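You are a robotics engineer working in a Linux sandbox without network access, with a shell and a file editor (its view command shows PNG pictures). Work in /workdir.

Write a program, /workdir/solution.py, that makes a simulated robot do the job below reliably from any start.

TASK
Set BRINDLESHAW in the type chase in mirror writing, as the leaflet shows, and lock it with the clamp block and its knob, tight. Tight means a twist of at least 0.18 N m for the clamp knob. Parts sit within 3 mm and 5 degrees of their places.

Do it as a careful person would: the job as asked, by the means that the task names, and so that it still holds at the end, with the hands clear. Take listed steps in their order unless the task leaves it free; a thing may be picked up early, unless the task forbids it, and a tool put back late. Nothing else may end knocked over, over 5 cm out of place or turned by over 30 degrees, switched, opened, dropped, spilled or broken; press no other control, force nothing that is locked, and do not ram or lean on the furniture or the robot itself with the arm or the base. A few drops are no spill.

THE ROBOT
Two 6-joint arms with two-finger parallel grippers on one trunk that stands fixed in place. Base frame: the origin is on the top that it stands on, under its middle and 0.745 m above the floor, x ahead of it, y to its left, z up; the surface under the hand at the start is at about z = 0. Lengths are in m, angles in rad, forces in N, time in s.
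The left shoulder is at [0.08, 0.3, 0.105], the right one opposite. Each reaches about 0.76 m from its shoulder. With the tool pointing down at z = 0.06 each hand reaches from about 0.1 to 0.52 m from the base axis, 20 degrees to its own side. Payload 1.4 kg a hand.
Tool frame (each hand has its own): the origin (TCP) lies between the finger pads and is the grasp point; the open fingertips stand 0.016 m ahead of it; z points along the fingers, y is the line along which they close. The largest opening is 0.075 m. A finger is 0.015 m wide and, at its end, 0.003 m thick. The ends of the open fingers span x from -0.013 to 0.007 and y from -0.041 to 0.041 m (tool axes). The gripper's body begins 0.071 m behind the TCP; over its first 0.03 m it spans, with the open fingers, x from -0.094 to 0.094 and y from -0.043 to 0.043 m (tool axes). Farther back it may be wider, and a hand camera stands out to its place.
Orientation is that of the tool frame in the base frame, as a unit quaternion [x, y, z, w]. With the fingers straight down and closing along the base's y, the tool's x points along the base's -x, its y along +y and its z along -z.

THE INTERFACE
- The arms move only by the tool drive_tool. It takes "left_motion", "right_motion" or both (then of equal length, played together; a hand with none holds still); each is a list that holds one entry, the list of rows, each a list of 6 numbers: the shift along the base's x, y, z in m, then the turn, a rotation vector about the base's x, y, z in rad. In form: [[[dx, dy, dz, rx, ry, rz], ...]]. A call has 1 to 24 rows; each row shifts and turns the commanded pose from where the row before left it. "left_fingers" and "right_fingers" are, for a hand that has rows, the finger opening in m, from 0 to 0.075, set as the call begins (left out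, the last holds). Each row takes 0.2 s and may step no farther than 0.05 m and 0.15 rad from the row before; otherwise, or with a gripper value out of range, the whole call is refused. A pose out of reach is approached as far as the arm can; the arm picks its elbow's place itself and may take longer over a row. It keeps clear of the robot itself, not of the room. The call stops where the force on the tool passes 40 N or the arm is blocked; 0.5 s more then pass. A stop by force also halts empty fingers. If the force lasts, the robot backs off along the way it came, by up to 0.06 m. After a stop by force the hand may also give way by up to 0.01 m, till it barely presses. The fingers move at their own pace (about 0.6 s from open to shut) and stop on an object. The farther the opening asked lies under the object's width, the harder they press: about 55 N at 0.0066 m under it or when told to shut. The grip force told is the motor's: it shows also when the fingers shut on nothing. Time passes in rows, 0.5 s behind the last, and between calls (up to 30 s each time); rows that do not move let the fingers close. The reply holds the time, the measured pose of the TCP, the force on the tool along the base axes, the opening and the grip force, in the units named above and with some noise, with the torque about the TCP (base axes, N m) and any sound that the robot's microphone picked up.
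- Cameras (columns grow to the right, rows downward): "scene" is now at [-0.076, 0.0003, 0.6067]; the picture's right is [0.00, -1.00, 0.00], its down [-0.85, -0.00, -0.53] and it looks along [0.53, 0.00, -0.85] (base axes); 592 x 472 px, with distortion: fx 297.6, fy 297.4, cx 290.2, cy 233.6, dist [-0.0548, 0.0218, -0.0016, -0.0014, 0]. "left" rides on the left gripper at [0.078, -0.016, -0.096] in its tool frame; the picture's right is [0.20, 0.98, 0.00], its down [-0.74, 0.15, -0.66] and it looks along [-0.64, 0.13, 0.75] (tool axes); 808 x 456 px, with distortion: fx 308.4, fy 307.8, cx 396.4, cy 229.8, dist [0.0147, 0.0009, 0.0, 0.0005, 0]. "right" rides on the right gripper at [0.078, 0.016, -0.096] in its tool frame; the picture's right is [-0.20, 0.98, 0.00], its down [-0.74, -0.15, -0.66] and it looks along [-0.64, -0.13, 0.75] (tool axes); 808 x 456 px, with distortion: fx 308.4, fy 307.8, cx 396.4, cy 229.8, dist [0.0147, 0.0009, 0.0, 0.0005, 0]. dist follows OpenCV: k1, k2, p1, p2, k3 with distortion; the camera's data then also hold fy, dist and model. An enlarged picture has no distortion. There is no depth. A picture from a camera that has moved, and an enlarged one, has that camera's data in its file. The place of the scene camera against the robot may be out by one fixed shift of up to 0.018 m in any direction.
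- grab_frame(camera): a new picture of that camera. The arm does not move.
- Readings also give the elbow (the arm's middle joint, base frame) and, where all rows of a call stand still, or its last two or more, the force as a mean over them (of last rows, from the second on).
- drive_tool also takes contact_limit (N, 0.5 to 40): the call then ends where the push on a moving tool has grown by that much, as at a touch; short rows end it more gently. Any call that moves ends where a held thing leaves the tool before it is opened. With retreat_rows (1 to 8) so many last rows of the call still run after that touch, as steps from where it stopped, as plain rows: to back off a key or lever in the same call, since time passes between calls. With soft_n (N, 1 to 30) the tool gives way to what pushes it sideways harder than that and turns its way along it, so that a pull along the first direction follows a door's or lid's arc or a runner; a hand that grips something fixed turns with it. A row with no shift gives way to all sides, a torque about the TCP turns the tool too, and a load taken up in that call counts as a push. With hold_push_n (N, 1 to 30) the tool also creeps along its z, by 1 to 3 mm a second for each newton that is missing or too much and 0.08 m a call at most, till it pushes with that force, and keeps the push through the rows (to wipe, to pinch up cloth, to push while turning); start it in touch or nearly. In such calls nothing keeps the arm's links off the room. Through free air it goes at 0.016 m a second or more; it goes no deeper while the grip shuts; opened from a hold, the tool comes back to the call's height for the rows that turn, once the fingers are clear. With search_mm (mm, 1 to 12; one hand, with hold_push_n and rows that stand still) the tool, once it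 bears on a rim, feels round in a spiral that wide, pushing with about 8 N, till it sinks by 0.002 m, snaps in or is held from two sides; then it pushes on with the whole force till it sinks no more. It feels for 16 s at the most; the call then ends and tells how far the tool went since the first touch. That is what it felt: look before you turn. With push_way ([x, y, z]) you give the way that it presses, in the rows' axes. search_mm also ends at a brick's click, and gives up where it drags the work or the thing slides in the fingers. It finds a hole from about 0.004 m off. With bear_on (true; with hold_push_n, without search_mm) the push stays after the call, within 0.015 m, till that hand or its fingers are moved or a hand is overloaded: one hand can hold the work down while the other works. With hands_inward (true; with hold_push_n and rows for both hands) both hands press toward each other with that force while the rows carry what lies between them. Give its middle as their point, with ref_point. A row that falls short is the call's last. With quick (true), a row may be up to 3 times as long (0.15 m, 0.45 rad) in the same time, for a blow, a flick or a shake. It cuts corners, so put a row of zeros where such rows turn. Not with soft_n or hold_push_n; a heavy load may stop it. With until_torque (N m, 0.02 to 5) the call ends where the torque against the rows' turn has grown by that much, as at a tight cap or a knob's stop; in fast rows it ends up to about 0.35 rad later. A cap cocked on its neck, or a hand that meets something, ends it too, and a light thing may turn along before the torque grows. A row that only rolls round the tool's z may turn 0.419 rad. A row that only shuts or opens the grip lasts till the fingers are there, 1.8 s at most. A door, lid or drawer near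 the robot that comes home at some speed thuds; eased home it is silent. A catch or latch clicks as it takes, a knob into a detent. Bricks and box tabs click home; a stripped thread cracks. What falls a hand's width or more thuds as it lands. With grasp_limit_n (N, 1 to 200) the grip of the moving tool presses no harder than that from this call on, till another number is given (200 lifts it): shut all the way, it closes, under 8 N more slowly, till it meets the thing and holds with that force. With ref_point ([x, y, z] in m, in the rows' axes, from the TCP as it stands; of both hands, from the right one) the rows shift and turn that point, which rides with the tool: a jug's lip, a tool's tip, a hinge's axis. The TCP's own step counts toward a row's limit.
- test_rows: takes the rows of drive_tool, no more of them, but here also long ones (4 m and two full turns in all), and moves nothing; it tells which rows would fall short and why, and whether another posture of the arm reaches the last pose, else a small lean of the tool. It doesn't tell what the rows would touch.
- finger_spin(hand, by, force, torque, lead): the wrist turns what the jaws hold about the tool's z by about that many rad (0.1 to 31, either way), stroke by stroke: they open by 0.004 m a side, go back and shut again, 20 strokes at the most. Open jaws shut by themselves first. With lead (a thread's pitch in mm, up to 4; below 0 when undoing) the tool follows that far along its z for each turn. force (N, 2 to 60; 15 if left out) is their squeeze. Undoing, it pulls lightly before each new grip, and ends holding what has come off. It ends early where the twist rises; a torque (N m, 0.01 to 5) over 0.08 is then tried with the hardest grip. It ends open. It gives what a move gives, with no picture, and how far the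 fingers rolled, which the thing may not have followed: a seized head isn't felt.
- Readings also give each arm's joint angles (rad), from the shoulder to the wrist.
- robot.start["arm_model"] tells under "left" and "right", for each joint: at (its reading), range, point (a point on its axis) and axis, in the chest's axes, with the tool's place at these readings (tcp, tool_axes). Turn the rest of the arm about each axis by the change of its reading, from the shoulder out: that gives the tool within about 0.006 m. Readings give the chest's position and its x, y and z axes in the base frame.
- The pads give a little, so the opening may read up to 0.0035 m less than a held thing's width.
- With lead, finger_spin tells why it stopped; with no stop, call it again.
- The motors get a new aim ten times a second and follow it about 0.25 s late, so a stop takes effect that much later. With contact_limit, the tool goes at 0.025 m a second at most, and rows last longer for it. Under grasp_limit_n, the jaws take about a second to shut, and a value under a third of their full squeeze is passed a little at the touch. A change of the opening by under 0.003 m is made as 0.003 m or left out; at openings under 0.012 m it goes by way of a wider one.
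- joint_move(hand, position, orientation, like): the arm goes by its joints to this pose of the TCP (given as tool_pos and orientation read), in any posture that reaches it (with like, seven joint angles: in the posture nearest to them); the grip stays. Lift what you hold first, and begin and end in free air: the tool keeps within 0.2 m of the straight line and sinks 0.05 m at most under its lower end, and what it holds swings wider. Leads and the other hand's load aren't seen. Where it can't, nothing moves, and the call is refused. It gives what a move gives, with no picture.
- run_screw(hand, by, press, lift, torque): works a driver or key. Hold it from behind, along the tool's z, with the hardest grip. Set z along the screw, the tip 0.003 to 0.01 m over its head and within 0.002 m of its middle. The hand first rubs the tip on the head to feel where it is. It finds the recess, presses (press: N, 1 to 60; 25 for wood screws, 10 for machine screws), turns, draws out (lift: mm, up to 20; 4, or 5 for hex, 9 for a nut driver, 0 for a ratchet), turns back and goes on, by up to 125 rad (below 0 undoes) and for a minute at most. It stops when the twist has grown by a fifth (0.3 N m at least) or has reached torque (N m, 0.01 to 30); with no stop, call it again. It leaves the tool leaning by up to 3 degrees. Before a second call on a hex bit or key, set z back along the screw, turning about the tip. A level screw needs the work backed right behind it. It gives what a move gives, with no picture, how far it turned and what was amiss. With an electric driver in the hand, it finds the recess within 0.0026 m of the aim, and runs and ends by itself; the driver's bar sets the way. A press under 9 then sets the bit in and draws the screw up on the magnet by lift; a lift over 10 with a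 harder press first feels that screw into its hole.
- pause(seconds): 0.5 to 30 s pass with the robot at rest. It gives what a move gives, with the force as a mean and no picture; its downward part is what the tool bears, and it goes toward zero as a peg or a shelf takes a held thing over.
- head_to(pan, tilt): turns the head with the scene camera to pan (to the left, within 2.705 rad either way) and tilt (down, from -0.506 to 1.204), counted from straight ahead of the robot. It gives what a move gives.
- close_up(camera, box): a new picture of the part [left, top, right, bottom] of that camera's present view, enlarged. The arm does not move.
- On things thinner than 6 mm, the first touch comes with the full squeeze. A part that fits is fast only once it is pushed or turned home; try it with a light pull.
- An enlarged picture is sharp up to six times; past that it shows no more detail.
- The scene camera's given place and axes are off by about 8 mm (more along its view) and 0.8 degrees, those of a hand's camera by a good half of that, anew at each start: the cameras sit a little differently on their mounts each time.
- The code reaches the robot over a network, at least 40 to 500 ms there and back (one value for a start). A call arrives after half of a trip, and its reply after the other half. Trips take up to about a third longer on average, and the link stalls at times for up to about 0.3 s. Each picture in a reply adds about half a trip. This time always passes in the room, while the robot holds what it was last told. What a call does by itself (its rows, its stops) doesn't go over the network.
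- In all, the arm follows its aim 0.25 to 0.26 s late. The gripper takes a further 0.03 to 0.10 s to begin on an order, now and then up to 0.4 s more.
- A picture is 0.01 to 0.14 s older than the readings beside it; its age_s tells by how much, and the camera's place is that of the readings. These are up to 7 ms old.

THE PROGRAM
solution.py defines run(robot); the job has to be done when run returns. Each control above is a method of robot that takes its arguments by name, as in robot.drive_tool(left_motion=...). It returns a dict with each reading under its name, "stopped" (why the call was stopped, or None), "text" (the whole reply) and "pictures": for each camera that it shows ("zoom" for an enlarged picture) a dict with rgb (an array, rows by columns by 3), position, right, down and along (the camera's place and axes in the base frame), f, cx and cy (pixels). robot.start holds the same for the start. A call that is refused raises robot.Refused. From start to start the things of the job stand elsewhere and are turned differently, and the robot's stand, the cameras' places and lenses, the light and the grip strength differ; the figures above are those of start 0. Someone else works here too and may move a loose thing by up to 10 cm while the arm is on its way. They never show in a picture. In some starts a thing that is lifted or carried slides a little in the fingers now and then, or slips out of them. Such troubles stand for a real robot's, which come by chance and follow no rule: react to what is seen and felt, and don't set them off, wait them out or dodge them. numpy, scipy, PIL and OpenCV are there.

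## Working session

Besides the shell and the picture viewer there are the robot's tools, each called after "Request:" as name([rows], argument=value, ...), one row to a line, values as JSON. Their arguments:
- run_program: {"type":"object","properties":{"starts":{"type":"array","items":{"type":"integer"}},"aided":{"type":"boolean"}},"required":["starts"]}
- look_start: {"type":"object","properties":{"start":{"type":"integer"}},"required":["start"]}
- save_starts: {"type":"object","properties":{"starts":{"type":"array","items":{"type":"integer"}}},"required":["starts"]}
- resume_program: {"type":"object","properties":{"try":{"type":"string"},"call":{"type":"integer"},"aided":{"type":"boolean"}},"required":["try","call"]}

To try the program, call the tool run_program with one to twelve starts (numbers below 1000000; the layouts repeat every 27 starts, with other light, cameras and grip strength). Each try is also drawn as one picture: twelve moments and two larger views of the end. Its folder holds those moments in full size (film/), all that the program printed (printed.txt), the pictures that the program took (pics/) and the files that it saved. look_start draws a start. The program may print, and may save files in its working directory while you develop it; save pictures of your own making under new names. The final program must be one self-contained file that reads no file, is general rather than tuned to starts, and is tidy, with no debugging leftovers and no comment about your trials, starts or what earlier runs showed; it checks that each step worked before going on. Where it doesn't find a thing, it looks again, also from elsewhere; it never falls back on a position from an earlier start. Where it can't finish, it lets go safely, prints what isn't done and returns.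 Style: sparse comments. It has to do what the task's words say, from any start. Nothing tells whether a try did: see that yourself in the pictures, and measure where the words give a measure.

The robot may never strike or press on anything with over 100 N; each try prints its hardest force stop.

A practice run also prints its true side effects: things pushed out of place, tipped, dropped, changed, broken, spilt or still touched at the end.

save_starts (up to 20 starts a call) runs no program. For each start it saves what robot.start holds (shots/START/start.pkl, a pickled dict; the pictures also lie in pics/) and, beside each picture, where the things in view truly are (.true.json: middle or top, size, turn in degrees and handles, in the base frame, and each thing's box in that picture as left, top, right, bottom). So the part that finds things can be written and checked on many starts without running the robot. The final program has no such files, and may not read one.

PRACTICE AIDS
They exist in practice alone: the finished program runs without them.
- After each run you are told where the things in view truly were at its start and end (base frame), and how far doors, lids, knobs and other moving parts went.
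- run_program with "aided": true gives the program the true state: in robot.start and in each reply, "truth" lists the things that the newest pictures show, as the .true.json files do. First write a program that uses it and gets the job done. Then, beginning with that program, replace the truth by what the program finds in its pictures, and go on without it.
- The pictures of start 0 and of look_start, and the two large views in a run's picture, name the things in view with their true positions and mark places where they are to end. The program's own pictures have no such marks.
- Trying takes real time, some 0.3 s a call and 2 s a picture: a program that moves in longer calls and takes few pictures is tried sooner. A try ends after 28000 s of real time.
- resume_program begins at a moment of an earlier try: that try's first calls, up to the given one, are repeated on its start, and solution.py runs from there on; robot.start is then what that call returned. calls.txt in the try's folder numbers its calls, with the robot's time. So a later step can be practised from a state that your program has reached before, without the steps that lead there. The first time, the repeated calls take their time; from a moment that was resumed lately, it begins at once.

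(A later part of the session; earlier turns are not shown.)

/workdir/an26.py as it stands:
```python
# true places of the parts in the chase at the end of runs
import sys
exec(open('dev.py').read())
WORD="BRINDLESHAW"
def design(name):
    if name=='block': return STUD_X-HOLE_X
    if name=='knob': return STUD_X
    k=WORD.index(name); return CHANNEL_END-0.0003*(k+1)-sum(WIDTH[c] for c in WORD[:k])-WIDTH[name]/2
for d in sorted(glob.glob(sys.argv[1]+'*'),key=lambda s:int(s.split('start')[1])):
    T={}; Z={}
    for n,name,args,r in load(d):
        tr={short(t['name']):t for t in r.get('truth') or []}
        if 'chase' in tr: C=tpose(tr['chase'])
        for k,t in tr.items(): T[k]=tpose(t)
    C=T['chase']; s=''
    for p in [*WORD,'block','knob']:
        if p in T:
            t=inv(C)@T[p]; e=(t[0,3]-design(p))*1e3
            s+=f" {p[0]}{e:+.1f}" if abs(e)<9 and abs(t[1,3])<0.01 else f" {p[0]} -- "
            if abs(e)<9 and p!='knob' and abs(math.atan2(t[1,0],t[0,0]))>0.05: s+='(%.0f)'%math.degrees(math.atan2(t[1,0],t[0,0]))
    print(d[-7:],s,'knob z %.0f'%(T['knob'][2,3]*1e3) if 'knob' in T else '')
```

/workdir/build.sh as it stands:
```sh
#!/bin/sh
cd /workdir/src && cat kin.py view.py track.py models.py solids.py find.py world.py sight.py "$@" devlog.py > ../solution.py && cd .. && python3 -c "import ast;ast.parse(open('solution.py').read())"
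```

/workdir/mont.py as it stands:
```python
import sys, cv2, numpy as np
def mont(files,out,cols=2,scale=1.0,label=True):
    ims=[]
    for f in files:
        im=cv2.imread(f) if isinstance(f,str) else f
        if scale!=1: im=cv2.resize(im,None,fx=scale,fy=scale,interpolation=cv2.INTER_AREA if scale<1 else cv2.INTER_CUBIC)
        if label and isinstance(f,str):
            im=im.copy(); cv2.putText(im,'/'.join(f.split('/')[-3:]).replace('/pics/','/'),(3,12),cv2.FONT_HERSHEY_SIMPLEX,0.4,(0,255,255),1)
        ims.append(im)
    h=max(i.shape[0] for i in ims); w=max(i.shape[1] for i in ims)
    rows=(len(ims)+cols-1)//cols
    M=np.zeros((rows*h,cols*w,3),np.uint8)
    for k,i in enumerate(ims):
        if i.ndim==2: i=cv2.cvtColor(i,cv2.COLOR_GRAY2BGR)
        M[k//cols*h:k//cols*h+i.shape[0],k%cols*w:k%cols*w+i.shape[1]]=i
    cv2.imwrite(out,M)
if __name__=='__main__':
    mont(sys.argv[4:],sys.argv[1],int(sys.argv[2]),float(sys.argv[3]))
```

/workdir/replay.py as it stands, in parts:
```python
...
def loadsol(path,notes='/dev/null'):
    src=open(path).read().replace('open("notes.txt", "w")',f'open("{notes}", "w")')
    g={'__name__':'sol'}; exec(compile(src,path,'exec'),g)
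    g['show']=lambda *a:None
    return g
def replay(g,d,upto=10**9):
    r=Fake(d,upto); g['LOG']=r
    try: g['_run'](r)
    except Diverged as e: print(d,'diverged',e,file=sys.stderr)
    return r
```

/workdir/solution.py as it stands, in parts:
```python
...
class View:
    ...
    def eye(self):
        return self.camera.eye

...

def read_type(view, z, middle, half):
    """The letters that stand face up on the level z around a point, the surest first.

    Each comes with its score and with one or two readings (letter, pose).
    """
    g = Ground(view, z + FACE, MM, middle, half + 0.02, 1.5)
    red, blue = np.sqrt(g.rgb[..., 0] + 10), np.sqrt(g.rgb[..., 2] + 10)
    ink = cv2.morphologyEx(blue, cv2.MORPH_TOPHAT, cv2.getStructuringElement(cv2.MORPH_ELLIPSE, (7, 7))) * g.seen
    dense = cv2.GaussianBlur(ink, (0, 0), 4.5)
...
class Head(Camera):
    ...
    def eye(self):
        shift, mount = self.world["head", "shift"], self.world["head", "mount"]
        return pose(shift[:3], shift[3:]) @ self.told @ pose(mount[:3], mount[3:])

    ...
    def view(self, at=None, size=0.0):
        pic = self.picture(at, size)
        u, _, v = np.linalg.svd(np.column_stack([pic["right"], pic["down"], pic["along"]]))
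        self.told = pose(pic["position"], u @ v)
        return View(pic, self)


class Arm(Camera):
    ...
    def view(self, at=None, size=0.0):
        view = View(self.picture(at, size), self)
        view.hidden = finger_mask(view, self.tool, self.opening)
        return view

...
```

Request:
run_program(starts=[6,1], aided=true)

```text
start 6: the program ran to its end; ended at 2129 s after 1323 calls; force stops 0; side effects: none; picture: runs/018_start6/film.png
truly, at the start (base frame, m): type chase middle [0.209, -0.102, 0.02], turned -144.0 degrees; letter b type middle [0.301, -0.458, 0.016], turned -85.0 degrees; letter r type middle [0.292, 0.098, 0.016], turned -101.0 degrees; letter i type middle [0.254, 0.182, 0.016], turned -101.0 degrees; letter n type middle [0.297, -0.408, 0.016], turned -85.0 degrees; letter d type middle [0.351, -0.403, 0.016], turned -85.0 degrees; letter l type middle [0.355, -0.453, 0.016], turned -85.0 degrees; letter e type middle [0.322, 0.245, 0.016], turned -101.0 degrees; letter s type middle [0.346, -0.354, 0.016], turned -85.0 degrees; letter h type middle [0.302, 0.147, 0.016], turned -101.0 degrees; letter a type middle [0.264, 0.231, 0.016], turned -101.0 degrees; letter w type middle [0.244, 0.133, 0.016], turned -101.0 degrees; clamp block middle [0.165, 0.065, 0.011], turned 100.0 degrees; clamp knob middle [0.113, -0.427, 0.009], turned -96.0 degrees; letter t type middle [0.312, 0.196, 0.016], turned -101.0 degrees; right type tray middle [0.326, -0.431, 0.006], turned -85.0 degrees
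truly, at the end (base frame, m): type chase middle [0.209, -0.102, 0.02], turned -144.0 degrees; letter b type middle [0.13, -0.16, 0.024], turned -144.0 degrees; letter r type middle [0.142, -0.151, 0.024], turned -144.0 degrees; letter i type middle [0.151, -0.144, 0.024], turned -144.0 degrees; letter n type middle [0.161, -0.137, 0.024], turned -144.0 degrees; letter d type middle [0.174, -0.127, 0.024], turned -144.0 degrees; letter l type middle [0.355, -0.453, 0.016], turned -85.0 degrees; letter e type middle [0.322, 0.245, 0.016], turned -101.0 degrees; letter s type middle [0.346, -0.354, 0.016], turned -85.0 degrees; letter h type middle [0.302, 0.147, 0.016], turned -101.0 degrees; letter a type middle [0.264, 0.231, 0.016], turned -101.0 degrees; letter w type middle [0.244, 0.133, 0.016], turned -101.0 degrees; clamp block middle [0.165, 0.065, 0.011], turned 100.0 degrees; clamp knob middle [0.113, -0.427, 0.009], turned -96.0 degrees; right type tray middle [0.326, -0.431, 0.006], turned -85.0 degrees; letter c type middle [0.359, -0.503, 0.016], turned -85.0 degrees
Not done: D, L, E, S, H, A, W, block, knob (not found: D).
real seconds 1332 cpu 125 calls 1323 troubles at [527, 791, 1051, 1314]

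start 1: the program ran to its end; ended at 1095 s after 868 calls; force stops 0; side effects: none; picture: runs/018_start1/film.png
truly, at the start (base frame, m): type chase middle [0.231, -0.091, 0.02], turned 1.0 degrees; letter b type middle [0.206, -0.336, 0.016], turned -99.0 degrees; letter r type middle [0.361, 0.171, 0.016], turned -70.0 degrees; letter i type middle [0.285, 0.223, 0.016], turned -70.0 degrees; letter n type middle [0.214, -0.287, 0.016], turned -99.0 degrees; letter d type middle [0.267, -0.295, 0.016], turned -99.0 degrees; letter l type middle [0.26, -0.344, 0.016], turned -99.0 degrees; letter e type middle [0.31, 0.312, 0.016], turned -70.0 degrees; letter s type middle [0.275, -0.246, 0.016], turned -99.0 degrees; letter h type middle [0.344, 0.218, 0.016], turned -70.0 degrees; letter a type middle [0.268, 0.27, 0.016], turned -70.0 degrees; letter w type middle [0.302, 0.176, 0.016], turned -70.0 degrees; clamp block middle [0.132, 0.071, 0.011], turned 114.0 degrees; clamp knob middle [0.317, 0.02, 0.009], turned -156.0 degrees; letter t type middle [0.327, 0.265, 0.016], turned -70.0 degrees; left type tray middle [0.31, 0.232, 0.006], turned -70.0 degrees
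truly, at the end (base frame, m): type chase middle [0.231, -0.091, 0.02], turned 1.0 degrees; letter b type middle [0.337, -0.089, 0.024], turned 1.0 degrees; letter r type middle [0.322, -0.089, 0.024], turned 1.0 degrees; letter i type middle [0.309, -0.089, 0.024], turned 2.0 degrees; letter n type middle [0.296, -0.09, 0.024], turned 2.0 degrees; letter d type middle [0.28, -0.09, 0.024], turned 2.0 degrees; letter l type middle [0.263, -0.163, 0.012], turned 0.0 degrees; letter e type middle [0.31, 0.312, 0.016], turned -70.0 degrees; letter s type middle [0.275, -0.246, 0.016], turned -99.0 degrees; letter h type middle [0.344, 0.218, 0.016], turned -70.0 degrees; letter a type middle [0.268, 0.27, 0.016], turned -70.0 degrees; letter w type middle [0.302, 0.176, 0.016], turned -70.0 degrees; clamp block middle [0.132, 0.071, 0.011], turned 114.0 degrees; clamp knob middle [0.231, 0.065, 0.009], turned -145.0 degrees; letter c type middle [0.252, -0.394, 0.016], turned -99.0 degrees; right type tray middle [0.237, -0.316, 0.006], turned -99.0 degrees
Not done: L, E, S, H, A, W, block, knob (L lies elsewhere).
real seconds 717 cpu 75 calls 868 troubles at [173, 193, 384, 435, 510, 559, 589, 662, 693, 741]
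```

```bash
cd /workdir && grep -n -B22 -A2 "TROUBLE" runs/018_start6/notes.txt | cut -c1-150 | sed -n 1,26p; grep " SET " runs/018_start*/notes.txt; grep -n "TROUBLE\|MOVED\|WRONG" runs/018_start1/notes.txt; grep "follow [A-Z] " runs/018_start6/notes.txt | awk '{print $1,$3,$4,$5}' | tr '\n' ';'
```

```text
558-505 grip low, front 12.2 1.8
559-506 settle [-0.2  0.3 -1.0] [-0.7 -3.7 -1.3  3.2 -0.7  0.6]
560-508 held D 1 0.7 78 [ 0.3 -0.2  0.3 -0.4 -0.3  0.1]
561-508 follow chase 0.74 248 [-1.8 -1.0  0.8 -0.5  0.6 -0.0]
562-508    truth chase [ 3.5 -2.4 -1.1 -1.3] 
563-508 IN CHASE [-4.3  0.3 13.9] [ 0.0 -0.5  0.5]
564-509 slide 6.5 1.0 [-0.5  1.1] [-0.6 -0.7  1.0]
565-510 slide 1.2 1.8 [-1.4  1.7] [2.4 1.6 0.0]
566-511 slide 1.6 2.6 [-0.4  1.8] [1.7 3.4 0.0]
567-512 slide 0.7 3.4 [-1.6  1.8] [1.6 0.7 0.4]
568-515 held D 1 0.71 54 [-0.5  0.1  0.1  0.2  1.3  0.1]
569-515 follow chase 0.77 225 [-3.0 -0.5  1.5 -0.5  0.5 -0.1]
570-515    truth chase [ 3.4 -2.5 -1.1 -1.3] 
571-515 IN CHASE [ 0.5 -0.3  1.0] [ 0.1 -1.0 -1.7]
572-515 slide -0.5 3.4 [-0.3  1.0] [ 0.1 -1.0 -1.7]
573-521 follow chase 0.75 563 [ 3.9  0.6 -0.1  0.2 -0.7 -0.2]
574-521    truth chase [ 3.5 -2.4 -1.1 -1.3] 
575-521 follow D 0.6 86 [-4.1 -0.4  1.0 -0.2  0.2  0.0]
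576-521    truth D [ 7.2 -3.7  0.6 -1.0] 
577-521 SET D [-4.3 -0.6  0.9  0.0  0.7  0.3]
578-521 direct D right 0.3 [3.1 0.0 0.0]
579-521 route right 0 3 0.025
580:527 TROUBLE D is not where it was
581-555 route right 0 27 0.025
582-583 route left 0 1 0.025
--
runs/018_start1/notes.txt:110 SET B [-2.1  0.1  0.8 -0.4 -0.1  0.2]
runs/018_start1/notes.txt:152 SET R [-0.4  0.4  0.4 -0.1 -0.2  0.4]
runs/018_start1/notes.txt:283 SET I [-2.3  0.2  0.6 -0.0 -0.3 -0.5]
runs/018_start1/notes.txt:320 SET N [-2.4 -0.0  1.1 -0.0 -0.0  0.4]
runs/018_start1/notes.txt:360 SET D [-2.4 -0.2  1.1 -0.0 -0.1  0.5]
runs/018_start6/notes.txt:257 SET B [ 1.1 -0.2  0.4 -0.2 -0.2 -1.0]
runs/018_start6/notes.txt:293 SET R [ 1.3  0.0  0.5 -0.3  0.0 -0.2]
runs/018_start6/notes.txt:327 SET I [ 0.6 -0.7  0.4 -0.2  0.5  0.0]
runs/018_start6/notes.txt:374 SET N [-6.7 -0.1  0.6 -0.2  0.6 -0.1]
runs/018_start6/notes.txt:435 SET N [-5.0 -0.5  0.7  0.0  0.7  0.3]
runs/018_start6/notes.txt:488 SET N [ 0.9 -0.1  0.5  0.1  0.7  0.3]
runs/018_start6/notes.txt:521 SET D [-4.3 -0.6  0.9  0.0  0.7  0.3]
248:173 TROUBLE I cannot be set from here
257:193 TROUBLE I is not where it was
437:384 TROUBLE L is not where it was
448:435 TROUBLE L is not where it was
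471:510 TROUBLE L is not where it was
482:559 TROUBLE L lies elsewhere
505:589 TROUBLE L is not where it was
535:662 TROUBLE L lies elsewhere
559:693 TROUBLE L is not where it was
568:741 TROUBLE L lies elsewhere
210 B 0.83 123;212 B 0.84 123;234 B 0.81 102;257 B 0.71 84;262 R 0.86 99;265 R 0.86 99;293 R 0.67 93;299 I 0.9 93;327 I 0.65 69;335 N 0.89 125;338 N 0.89 125;341 N 0.89 125;374 N 0.61 95;379 N 0.6 93;382 N 0.59 93;435 N 0.65 95;443 N 0.63 96;446 N 0.63 96;449 N 0.59 96;488 N 0.73 86;496 D 0.85 120;521 D 0.6 86;
```

```bash
cd /workdir && python3 an26.py runs/018_; cd runs/018_start6; ls fit_052* fit_037*; python3 ../../mont.py ../../v/a.png 2 1.0 fit_0521_chase_0.jpg fit_0521_chase_1.jpg fit_0521_D_0.jpg fit_0374_chase_1.jpg; sed -n 360,380p notes.txt
```

```text
_start1  B-0.3 R-0.9 I-1.6 N-1.6 D-1.8 L --  E --  S --  H --  A --  W --  b --  k --  knob z 0
_start6  B-8.3 R-8.9 I-8.0 N-7.2 D-7.8 L --  E --  S --  H --  A --  W --  b --  k --  knob z 0
fit_0374_N_0.jpg
fit_0374_chase_0.jpg
fit_0374_chase_1.jpg
fit_0376_N_0.jpg
fit_0379_N_0.jpg
fit_0521_D_0.jpg
fit_0521_chase_0.jpg
fit_0521_chase_1.jpg
345 held N 1 0.9 89 [-0.4  0.1 -0.6 -0.0 -0.0  0.1]
345 grip low, front 11.0 2.9
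345 route right 0 30 0.025
349 follow chase 0.65 324 [-6.2 -3.6  2.2 -1.2  0.7 -0.4]
349    truth chase [ 3.2 -1.5 -0.9 -1.3] 
350 held N 1 0.8 89 [ 0.2 -0.2  0.3 -0.2 -0.1  0.1]
350 grip low, front 10.7 3.0
351 settle [ 1.9  3.2 -0.7] [-3.4 -8.0  8.0  2.8 -4.1 -5.8]
352 settle [ 1.1  0.1 -0.6] [ 3.0 -1.0 -1.2  3.3 -1.1  2.2]
353 settle [ 1.2  0.6 -1.3] [ 0.5 -3.9 -0.7  6.1 -2.0  5.7]
355 held N 1 0.84 87 [-0.0 -0.1  0.2 -0.3  0.4 -0.2]
355 follow chase 0.72 234 [-0.9 -1.8  0.6 -0.9 -0.2 -0.2]
355    truth chase [ 3.0 -1.7 -0.9 -1.3] 
355 IN CHASE [-6.6  1.7 13.4] [ 0.0 -0.3  0.4]
356 settle [ 0.1 -0.2  0.4] [ 0.8 -2.8  2.4 -5.4 -2.0 -1.5]
358 held N 1 0.85 87 [-0.0 -0.1 -0.0 -0.2  0.0  0.1]
358 follow chase 0.76 239 [-1.6 -0.4  0.2 -0.4 -0.1 -0.0]
358    truth chase [ 2.7 -1.7 -0.9 -1.3] 
358 IN CHASE [-4.4  0.5 15.4] [ 0.2  0.2 -0.1]
359 slide 6.6 1.0 [-0.8  1.1] [-0.6  0.0  2.9]
360 slide 2.9 1.8 [-1.8  1.8] [3.2 1.4 1.8]
```

View /workdir/v/a.png

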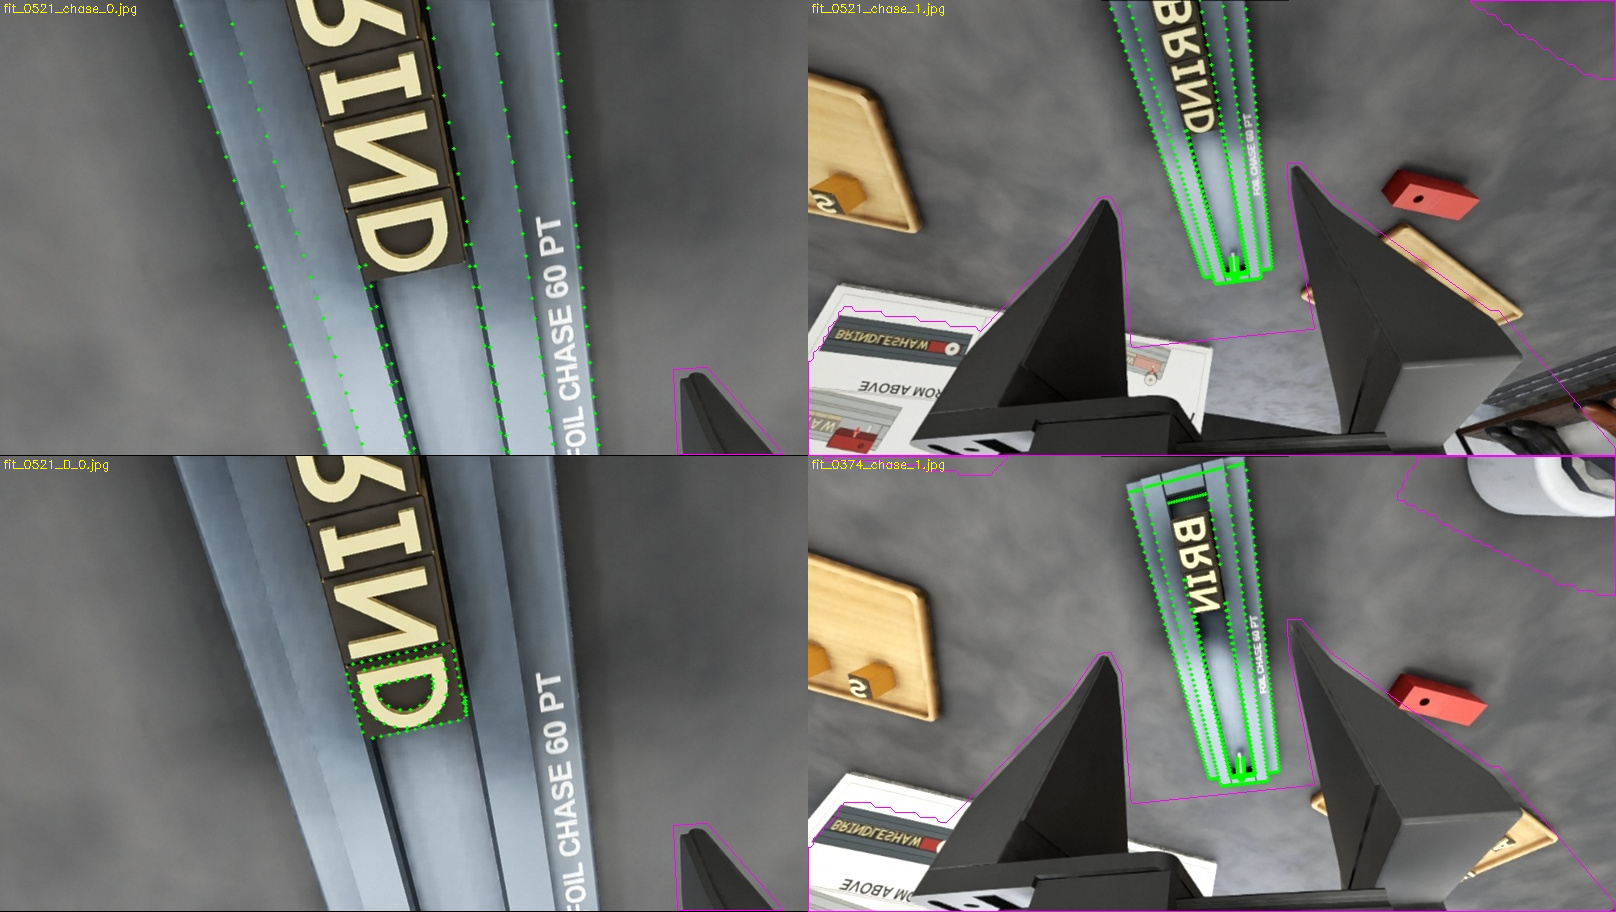

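```bash
cd /workdir/runs/018_start6; grep -n "chase" notes.txt | sed -n 1,60p | cut -c1-120; ls fit_02[3-5]*chase*
```

```text
6:6 verify scene chase 0.82 1118 [  6.2  -9.1 -15.1   1.0  -0.9 179.2]
7:6 NEW chase
8:6    truth chase [ 0.6 -0.8 -0.1 -0.6] 
66:33 verify left chase 0.72 415 [  4.3  -3.4   9.3   0.3   1.2 176.8]
67:33    truth chase [-4.3  6.6  0.1  0.3] 
122:50 verify right chase 0.77 639 [ -9.4   4.3   4.1   0.3  -0.6 179.6]
123:50    truth chase [ 6.6  2.4  0.2 -2.0] 
137:59 verify scene chase 0.79 1120 [  3.5  -1.0  -3.0   0.2  -0.5 178.2]
138:59    truth chase [ 5.9  2.5 -0.0 -1.9] 
143:65 verify scene chase 0.81 1118 [  2.5  -5.8  -3.7   0.4  -0.4 178.2]
144:65    truth chase [ 5.8  2.6 -0.1 -1.9] 
149:71 verify scene chase 0.83 1077 [  0.2  -3.7  -0.2   0.2  -0.2 178.2]
150:71    truth chase [ 5.8  2.6 -0.1 -1.9] 
227:241 follow chase 0.61 333 [ 6.4 -1.4 -3.0  0.2 -0.2  0.2]
228:241    truth chase [ 5.4 -0.4 -0.3 -1.4] 
233:245 follow chase 0.77 244 [ 2.2  0.2 -1.0  0.7 -0.6  0.0]
234:245    truth chase [ 4.9 -1.0 -0.4 -1.3] 
240:251 follow chase 0.78 231 [ 0.5  0.4 -1.3  0.3 -0.5 -0.0]
241:251    truth chase [ 4.6 -1.2 -0.4 -1.3] 
244:257 follow chase 0.67 240 [-1.4 -0.1 -0.7  0.0  0.0 -0.1]
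245:257    truth chase [ 4.5 -1.3 -0.4 -1.3] 
269:272 follow chase 0.76 265 [ 0.8  1.8 -0.7  0.3 -0.3  0.1]
270:272    truth chase [ 4.7 -0.5 -0.8 -1.3] 
276:277 follow chase 0.8 251 [ 1.3  0.7 -0.8  0.3 -0.2 -0.1]
277:277    truth chase [ 4.7 -0.6 -0.8 -1.3] 
282:282 follow chase 0.8 243 [ 0.7  0.4 -0.3  0.2 -0.2  0.0]
283:282    truth chase [ 4.6 -0.7 -0.8 -1.3] 
289:287 follow chase 0.81 248 [ 0.4 -0.0 -0.2  0.2 -0.2  0.1]
290:287    truth chase [ 4.5 -0.7 -0.8 -1.3] 
293:293 follow chase 0.68 230 [-2.8  0.2 -0.7  0.0  0.3  0.0]
294:293    truth chase [ 4.5 -0.8 -0.8 -1.3] 
312:306 follow chase 0.75 323 [-3.1  0.4 -1.4 -0.2  0.0 -0.1]
313:306    truth chase [ 4.0 -0.9 -0.9 -1.3] 
320:312 follow chase 0.7 240 [-0.1  0.2 -0.7  0.0 -0.1 -0.2]
321:312    truth chase [ 4.0 -1.0 -0.9 -1.3] 
326:316 follow chase 0.71 250 [-0.3 -0.3 -0.4 -0.1 -0.1  0.1]
327:316    truth chase [ 4.0 -1.0 -0.9 -1.3] 
332:321 follow chase 0.74 235 [-0.4  0.1 -0.2 -0.0  0.0 -0.1]
333:321    truth chase [ 4.0 -1.0 -0.9 -1.3] 
336:327 follow chase 0.74 538 [-2.4  0.5 -0.3  0.2  0.2 -0.3]
337:327    truth chase [ 3.9 -1.0 -0.9 -1.3] 
363:349 follow chase 0.65 324 [-6.2 -3.6  2.2 -1.2  0.7 -0.4]
364:349    truth chase [ 3.2 -1.5 -0.9 -1.3] 
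371:355 follow chase 0.72 234 [-0.9 -1.8  0.6 -0.9 -0.2 -0.2]
372:355    truth chase [ 3.0 -1.7 -0.9 -1.3] 
376:358 follow chase 0.76 239 [-1.6 -0.4  0.2 -0.4 -0.1 -0.0]
377:358    truth chase [ 2.7 -1.7 -0.9 -1.3] 
388:374 follow chase 0.71 641 [ 5.1 -0.5  0.3 -0.1 -1.0 -0.5]
389:374    truth chase [ 2.9 -1.7 -0.9 -1.3] 
410:389 follow chase 0.73 351 [ 0.6  0.9 -0.2 -0.4  0.0 -0.8]
411:389    truth chase [ 3.7 -1.9 -1.1 -1.4] 
420:395 follow chase 0.67 288 [ 1.2 -2.2  0.6 -0.7  0.3 -0.0]
421:395    truth chase [ 3.9 -1.9 -1.0 -1.4] 
428:400 follow chase 0.68 269 [-6.0 -1.0  0.9 -0.5  0.9  0.1]
429:400    truth chase [ 3.7 -2.0 -1.1 -1.4] 
433:403 follow chase 0.7 278 [-2.1 -0.8  0.5 -0.4  0.3 -0.1]
434:403    truth chase [ 3.6 -2.0 -1.1 -1.4] 
440:408 follow chase 0.69 282 [-2.1 -0.7  0.6 -0.4  0.3 -0.0]
441:408    truth chase [ 3.5 -2.0 -1.1 -1.3] 
447:413 follow chase 0.7 273 [-1.9 -0.9  0.5 -0.4  0.3 -0.1]
fit_0241_chase_0.jpg
fit_0241_chase_1.jpg
fit_0245_chase_0.jpg
fit_0245_chase_1.jpg
fit_0251_chase_0.jpg
fit_0251_chase_1.jpg
fit_0257_chase_0.jpg
fit_0257_chase_1.jpg
```

```bash
cd /workdir/runs/018_start6; python3 ../../mont.py ../../v/a.png 2 1.0 fit_0241_chase_0.jpg fit_0241_chase_1.jpg fit_0245_chase_0.jpg fit_0245_chase_1.jpg fit_0257_chase_0.jpg fit_0257_chase_1.jpg; sed -n 205,247p notes.txt; grep lens notes.txt
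```

```text
214 gripped 0.0202 55.1
216 held B 1 0.78 60 [-1.0  0.2  1.4  0.1 -0.9  0.2]
216 grip low, front 7.5 -6.5
216 route right 0 36 0.025
220 held B 1 0.82 61 [ 0.9 -0.4 -1.7 -0.4  0.4 -0.2]
226 verify right B 0.74 116 [-2.4  0.9  5.1 -0.3 -0.6 -0.3]
226    truth B [10.0  0.5  0.5 -2.3] 
226 direct B left 0.97 [0.0 2.8 0.0]
226 route right 0 34 0.025
228 route left 0 32 0.025
231 verify left B 0.79 111 [ 4.5  1.2 -3.7  0.3 -1.4  0.1]
231 MOVED 58 B
231    truth B [21.2 14.4 -0.1 -1.7] 
232 settle [-0.7  0.1  0.6] [ 1.2 -0.2  3.3 -6.0  4.4  7.6]
233 settle [-0.5  0.1  0.3] [ 1.0  5.4 -6.8  4.6  3.9  8.0]
234 follow B 0.81 102 [ 0.8  0.6 -0.2  0.4 -1.0  0.1]
234    truth B [20.7 14.0 -0.1 -1.6] 
235 at grasp [-0.1 -0.2 -1.9 -0.1  0.1  0.0]
236 gripped 0.0198 55.7
238 held B 1 0.82 76 [-0.4  0.2 -1.3  0.1 -0.8  0.4]
238 grip low, front 14.7 2.5
238 route left 0 10 0.025
241 follow chase 0.61 333 [ 6.4 -1.4 -3.0  0.2 -0.2  0.2]
241    truth chase [ 5.4 -0.4 -0.3 -1.4] 
242 held B 1 0.78 71 [-0.5  0.0  0.2  0.2  0.4  0.2]
242 grip low, front 14.5 1.6
243 settle [-0.5 -0.0 -5.6] [-0.7 -8.0  8.0 -8.0 -0.7 -0.5]
245 held B 1 0.85 64 [ 0.4 -0.0  0.8  0.3 -2.7  0.0]
245 follow chase 0.77 244 [ 2.2  0.2 -1.0  0.7 -0.6  0.0]
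245    truth chase [ 4.9 -1.0 -0.4 -1.3] 
245 IN CHASE [-7.2 -0.8 10.3] [ 1.2 -4.1  0.3]
246 slide 4.9 1.0 [-0.7  1.6] [0.2 2.2 0.0]
247 slide -1.1 1.8 [-0.9  0.9] [-0.6  4.8 -1.8]
248 slide 0.7 -1.8 [1.3 0.7] [-0.2 -3.0  1.2]
251 held B 1 0.79 54 [-0.5 -0.0 -0.8 -0.2  2.8  0.2]
251 follow chase 0.78 231 [ 0.5  0.4 -1.3  0.3 -0.5 -0.0]
251    truth chase [ 4.6 -1.2 -0.4 -1.3] 
251 IN CHASE [-1.0  0.2  0.5] [-0.5  1.8 -0.2]
251 slide 1.0 -1.8 [0.2 0.5] [-0.5  1.8 -0.2]
257 follow chase 0.67 240 [-1.4 -0.1 -0.7  0.0  0.0 -0.1]
257    truth chase [ 4.5 -1.3 -0.4 -1.3] 
257 follow B 0.71 84 [ 1.1 -0.3  0.4 -0.1 -1.0 -0.8]
257    truth B [21.7 -4.2  0.4 -1.3] 
1 lens 0.9559862106909672 [ 1.0 -2.4  1.1  0.4  0.5 -0.0]
2 lens 0.9436853582381831 [ 7.4 -1.2 -6.5 -0.5 -0.1 -0.4]
```

View /workdir/v/a.png

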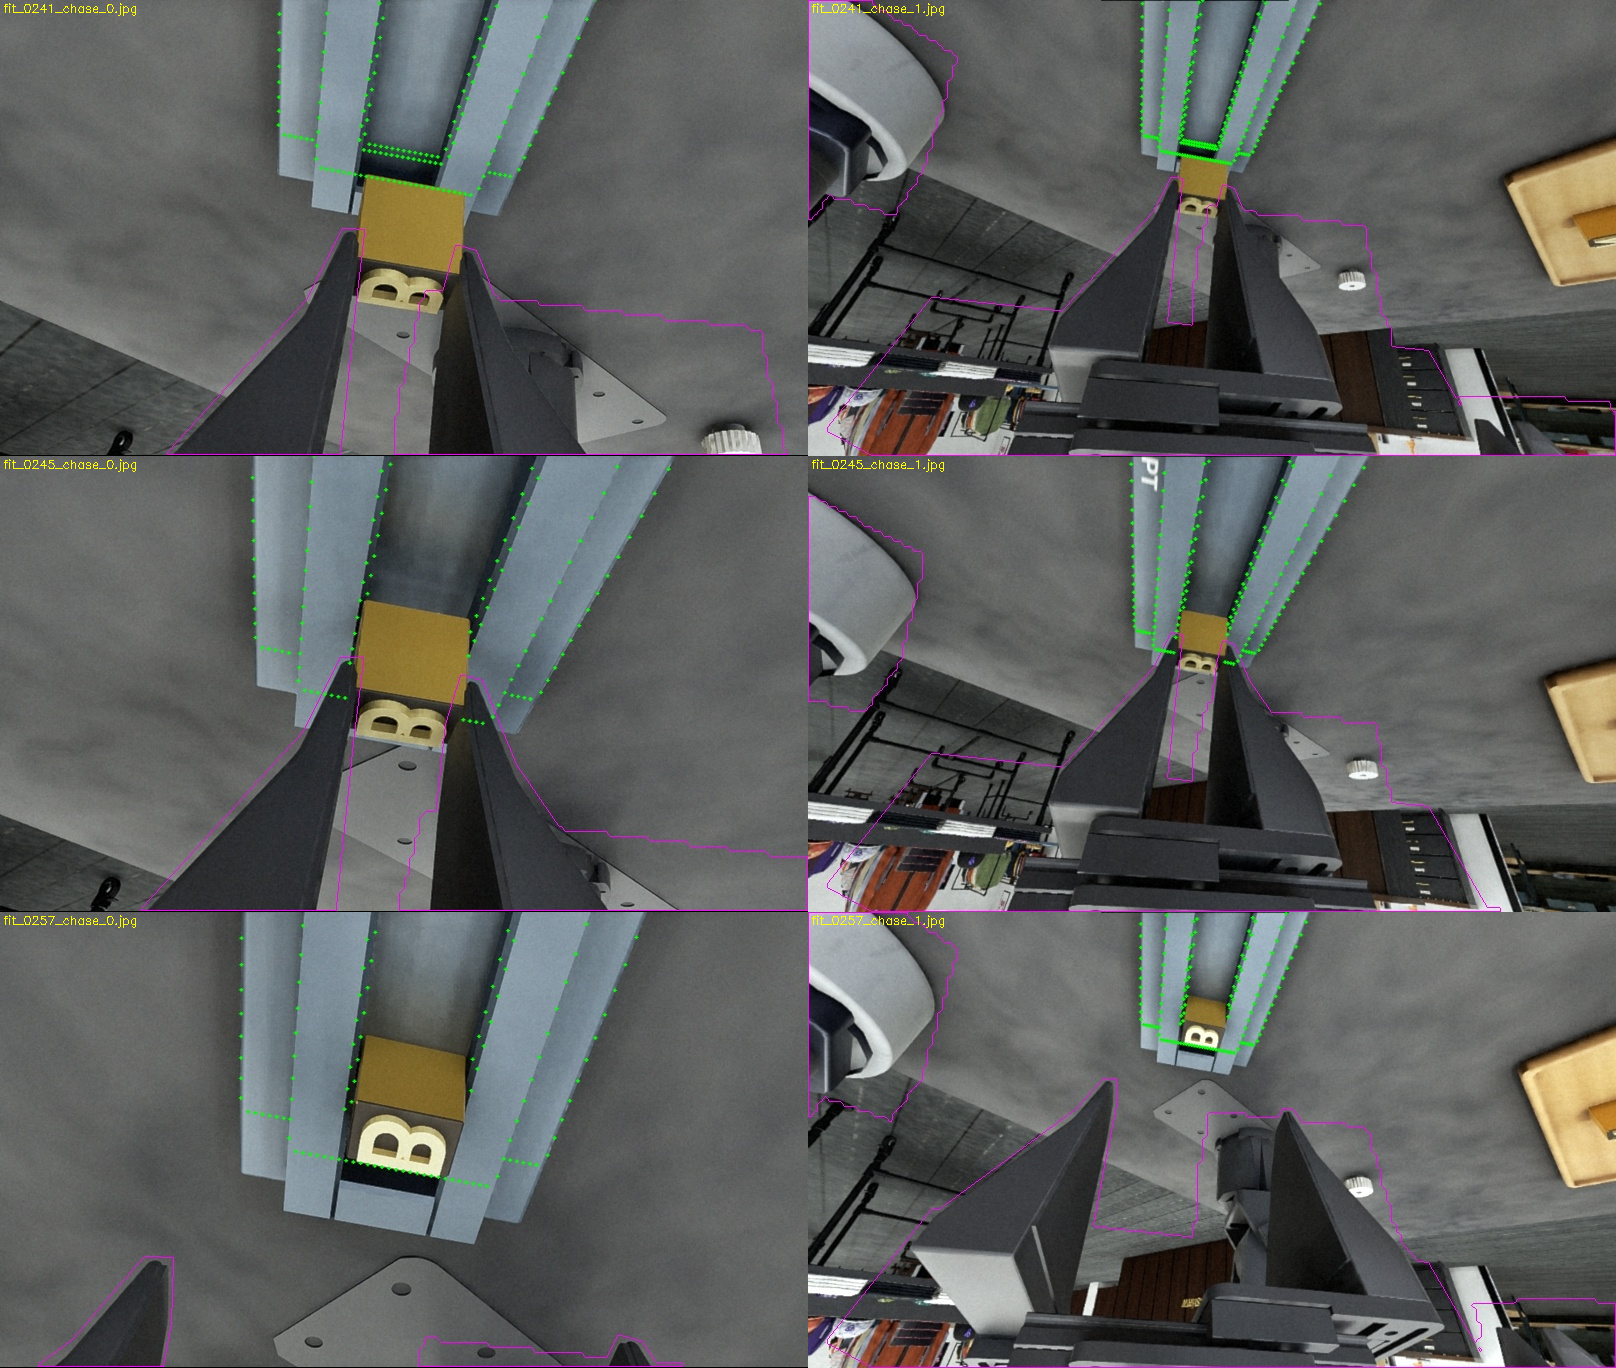

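```bash
cd /workdir/runs/018_start1; sed -n 225,262p notes.txt | cut -c1-130; echo ...; sed -n 361,375p notes.txt | cut -c1-130;  echo ...; sed -n 420,484p notes.txt | cut -c1-130
```

```text
155    truth I [ 0.4 13.3 -0.2  0.3] 
156 settle [-0.7  0.6  0.1] [ 3.4  6.9 -6.3  2.1 -0.2  2.8]
157 settle [1.0 0.2 1.1] [-0.2  1.0  3.2 -0.3 -4.1 -3.7]
158 follow I 0.82 88 [ 1.9 -0.9  0.2 -0.2 -0.5 -0.1]
158    truth I [ 0.5 13.3 -0.2  0.3] 
159 settle [-0.3  2.0  0.9] [ 8.0  5.2 -1.0 -5.0 -0.3  8.0]
160 settle [0.6 0.0 0.1] [ 3.1 -1.2  1.0  0.8  2.0  2.0]
161 follow I 0.81 88 [ 0.9 -0.2  0.3  0.1 -0.3  0.1]
161    truth I [ 0.5 13.2 -0.2  0.3] 
162 settle [-0.6 -0.6  0.1] [-1.5  3.6 -2.9  1.0  0.1 -0.6]
163 settle [ 0.3 -1.3  0.9] [-4.3  1.6  1.9 -0.5 -0.7 -0.4]
164 follow I 0.82 88 [ 1.0 -0.5  0.3 -0.1 -0.3 -0.1]
164    truth I [ 0.5 13.1 -0.1  0.4] 
165 at grasp [-0.6  0.2 -0.8 -0.0  0.0 -0.1]
166 gripped 0.0199 53.6
168 held I 1 0.65 55 [ 0.2  0.1  1.2  0.1 -2.7 -0.1]
168 grip low, front 11.9 -0.2
168 route left 0 29 0.025
172 follow chase 0.83 295 [ 2.1  1.9 -0.7 -0.0 -0.2 -0.0]
172    truth chase [15.2  1.9 -0.6  0.9] 
173 held I 1 0.63 61 [-0.6 -0.2  0.2 -0.3  0.3  0.2]
173 held I 3 0.71 54 [-0.6 -0.2  0.3 -0.3  0.2  0.1]
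173 grip low, front 11.6 -0.7
173 TROUBLE I cannot be set from here
174 grip low, front 11.6 -0.7
174 route left 0 9 0.025
177 held I 1 0.71 54 [-0.0 -0.0 -0.3 -0.2  0.8 -0.2]
183 verify left I 0.8 88 [-0.6  0.1  0.8 -0.1 -0.1  0.4]
183    truth I [15.5  2.6  0.1  0.4] 
183 direct I right 0.6 [0.0 2.8 0.0]
183 route left 0 27 0.025
185 route right 0 28 0.025
193 TROUBLE I is not where it was
221 route right 0 28 0.025
227 verify scene L 0.24 88 [-0.7  0.2  0.0  0.0 -0.1 -6.9]
227 verify scene I 0.29 68 [-2.3 -0.4  3.7  0.2 -0.0 -0.3]
235 verify scene I 0.22 95 [ 1.6 -1.4 -1.5 -0.2  0.1  2.3]
235 verify scene L 0.26 104 [-1.4  2.7 -1.4 -0.1 -0.1 -6.3]
...
314 slide 0.4 2.6 [-0.1  0.7] [ 1.5  1.6 -0.4]
320 follow chase 0.79 288 [ 0.2  0.3 -0.3  0.3  0.2  0.1]
320    truth chase [15.3  2.5 -0.8  0.9] 
320 follow N 0.78 81 [-2.3  0.1  0.9 -0.1 -0.1  0.2]
320    truth N [14.8  3.4  0.6  0.3] 
320 SET N [-2.4 -0.0  1.1 -0.0 -0.0  0.4]
320 direct D right 0.82 [0.0 2.8 0.0]
320 route right 0 18 0.025
322 verify right D 0.83 109 [ 1.1 -0.6 -0.9 -0.2 -0.6 -0.9]
322    truth D [-3.7 17.1 -0.1  0.2] 
323 settle [ 1.7  0.2 -0.2] [0.3 0.6 0.1 8.0 1.2 6.5]
324 settle [ 0.2 -0.9  1.0] [7.3 4.8 0.5 1.2 4.4 8.0]
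325 follow D 0.87 100 [-0.5  0.4 -0.3 -0.4 -0.2  0.1]
325    truth D [-3.8 17.5 -0.1  0.2] 
326 settle [0.9 0.1 0.1] [1.2 0.4 0.8 3.6 1.4 3.3]
...
362 verify right L 0.8 94 [ 1.0  0.0 -0.9  0.0 -0.7 -0.7]
362    truth L [-3.9 17.0 -0.2  0.3] 
363 settle [ 1.7 -2.2  0.5] [ 6.7 -4.0  5.9  4.3  0.1  8.0]
364 settle [ 0.2  0.7 -0.6] [-0.9  0.1 -2.0  2.9  4.1 -4.4]
365 follow L 0.87 87 [-0.1  0.1 -0.2 -0.3 -0.2  0.2]
365    truth L [-4.0 17.3 -0.2  0.4] 
366 at grasp [-0.8  0.7 -0.2 -0.2 -0.1  0.1]
367 gripped 0.02 53.8
369 held L 1 0.75 58 [ 1.2  0.1  0.8  0.3 -2.3  0.2]
369 grip low, front 11.4 -0.4
369 route right 0 15 0.025
372 held L 1 0.78 59 [-0.4  0.1  0.1  0.3  0.4  0.5]
378 verify right L 0.78 88 [-0.0  1.2  0.6  0.4 -0.1  6.4]
378 verify right T 0.56 101 [ 2.0 -0.9  0.6 -0.4  0.2  6.5]
378    truth L [15.3  4.1  0.0  0.2] 
378 direct L right 0.9 [0.0 2.8 0.0]
378 route right 0 1 0.025
384 TROUBLE L is not where it was
413 route right 0 22 0.025
418 verify scene L 0.23 89 [ 0.7 -1.5  2.1 -0.1 -0.1 -6.6]
418 verify scene I 0.26 88 [ 1.3  0.8 -0.9 -0.1 -0.1 -1.3]
426 verify scene L 0.25 103 [-1.7 -2.4 -2.3  0.1  0.0 -9.1]
426 verify scene T 0.19 110 [ 0.6  0.1  0.5  0.1  0.1 -4.9]
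429 verify scene L 0.69 104 [-0.3  0.1  0.1 -0.2 -0.1 -1.4]
429 NEW L
429    truth L [15.1  1.7 -0.0 -0.5] 
429 direct L right 1.2 [0.0 2.8 0.0]
429 route right 0 22 0.025
435 TROUBLE L is not where it was
464 route right 0 22 0.025
486 verify scene L 0.67 104 [ 1.3 -1.0 -2.3 -0.3  0.0 -1.3]
486 NEW L
486    truth L [16.1  2.7 -0.0 -0.4] 
486 direct L right 1.2 [0.0 2.9 0.0]
486 route right 0 21 0.025
488 verify right L 0.75 88 [ 1.0  0.2 -0.2  0.6  0.0 -0.6]
488    truth L [16.2  2.9 -0.1  0.1] 
489 settle [ 0.8 -0.0 -0.5] [-0.5 -1.1 -1.0  4.0 -4.4  1.1]
490 settle [0.0 0.1 0.3] [ 1.5  1.3 -0.2 -0.0  2.2 -1.1]
491 follow L 0.76 87 [ 0.4  1.1 -0.1  0.3 -0.1  0.2]
491    truth L [16.3  3.1 -0.1  0.2] 
492 at grasp [-0.9  0.4 -1.7  0.1  0.2  0.2]
493 gripped 0.02 53.0
495 held L 1 0.78 56 [-0.6  0.0  0.6  0.1 -1.1  0.1]
495 grip low, front 11.9 -0.8
495 route right 0 1 0.025
498 held L 1 0.77 56 [ 0.1  0.1 -0.1  0.4  0.0  0.3]
504 verify right L 0.71 97 [ 0.0  0.2  0.1  0.5 -0.0 -0.5]
504    truth L [16.0  2.4 -0.0  0.6] 
504 direct L right 1.5 [0.0 2.8 0.0]
504 route right 0 3 0.025
510 TROUBLE L is not where it was
540 route right 0 22 0.025
545 verify scene L 0.25 87 [ 1.2 -1.6  3.2 -0.1 -0.1 -6.1]
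545 verify scene I 0.27 72 [-1.7  0.6  3.0 -0.0  0.0  0.9]
556 verify scene L 0.67 104 [-1.4  0.7  2.2 -0.0 -0.2 -1.0]
556 NEW L
556    truth L [15.0  3.5  0.0  0.0] 
556 direct L left 1.38 [3.1 0.0 0.3]
556 route left 0 32 0.025
559 verify left L 0.68 104 [-1.1  0.1 -1.3  0.3  1.0 -0.8]
559    truth L [16.4  0.9  0.0  0.2] 
559 TROUBLE L lies elsewhere
561 direct L right 1.5 [0.0 2.9 0.0]
561 route left 0 32 0.025
```

```bash
cd /workdir/runs/018_start1; ls pics | sed -n 1,3p; ls pics | grep -E "^0?(186|187|188|189|19[0-3]|379|38[0-4]|227)_"; ls fit_036[59]* fit_0227* fit_0418*; sed -n 184,196p calls.txt | cut -c1-150
```

```text
000_left.json
000_left.png
000_right.json
186_zoom.json
186_zoom.png
189_zoom.json
189_zoom.png
227_zoom.json
227_zoom.png
380_zoom.json
380_zoom.png
381_right.json
381_right.png
384_zoom.json
384_zoom.png
fit_0227_I_0.jpg
fit_0227_L_0.jpg
fit_0365_L_0.jpg
fit_0369_L_0.jpg
fit_0418_I_0.jpg
fit_0418_L_0.jpg
184 246.3 s drive_tool
185 247.8 s drive_tool
186 253.4 s drive_tool
187 255.1 s drive_tool
188 255.3 s close_up
189 255.6 s grab_frame
190 256.0 s close_up
191 256.4 s close_up
192 256.8 s close_up
193 257.2 s close_up
194 259.1 s drive_tool
195 260.7 s drive_tool
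196 262.4 s drive_tool
```

```bash
cd /workdir/runs/018_start1; python3 ../../mont.py ../../v/a.png 2 0.9 pics/380_zoom.png pics/381_right.png fit_0369_L_0.jpg fit_0365_L_0.jpg fit_0418_L_0.jpg fit_0227_I_0.jpg
```

```text
(no output)
```

View /workdir/v/a.png

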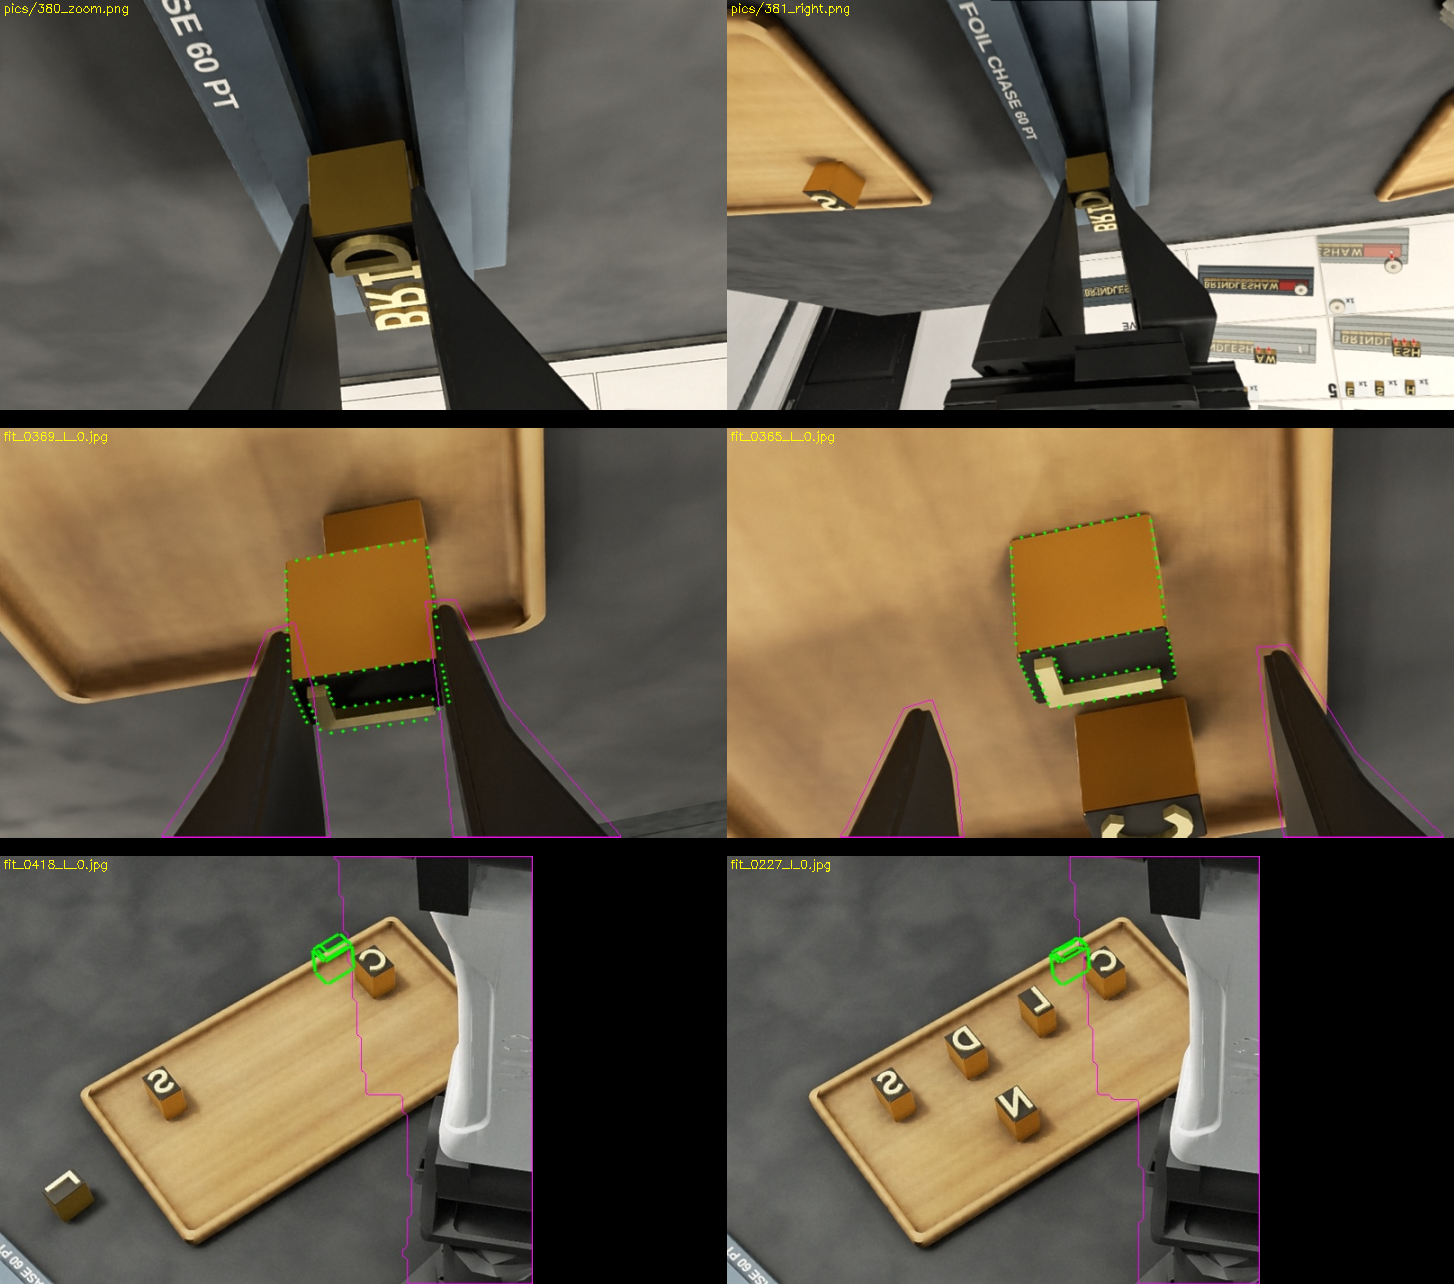

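```bash
cd /workdir && cat > an34.py <<'EOF'
import sys,cv2
from replay import *
d=sys.argv[1]; at=[int(a) for a in sys.argv[2:]]
g=loadsol(d+'/solution.py')
rt=g['read_type']; k=[0]
def hook(view,z,middle,half):
    f=rt(view,z,middle,half)
    if g['LOG'].n in at:
        G=g['Ground'](view,z+g['FACE'],0.001,middle,half+0.02,1.5)
        im=view.rgb[:,:,::-1].astype(np.uint8).copy(); im[view.hidden>0.5]//=2
        b=cv2.resize((G.rgb*(0.4+0.6*G.seen[...,None]))[:,:,::-1].astype(np.uint8),(456,456),interpolation=cv2.INTER_NEAREST)
        cv2.imwrite(f'v/r{k[0]}.png',np.hstack([cv2.resize(im,(808,456)),b])); k[0]+=1
        print(g['LOG'].n,view.eye[:3,3],middle,[(round(float(s),2),[l for l,_ in r]) for s,r in f])
    return f
g['read_type']=hook
replay(g,d,max(at)+1)
EOF
OMP_NUM_THREADS=1 python3 an34.py runs/018_start1 188 380 488; python3 mont.py v/a.png 1 1.0 v/r0.png v/r1.png v/r2.png
```

```text
188 [0.1544 0.0169 0.1486] [0.2795 0.0006 0.0151] []
380 [ 0.1565 -0.147   0.148 ] [ 0.2783 -0.1612  0.015 ] []
488 [ 0.1711 -0.1457  0.1638] [ 0.2792 -0.1626  0.015 ] [(0.76, ['L'])]runs/018_start1 diverged end
```

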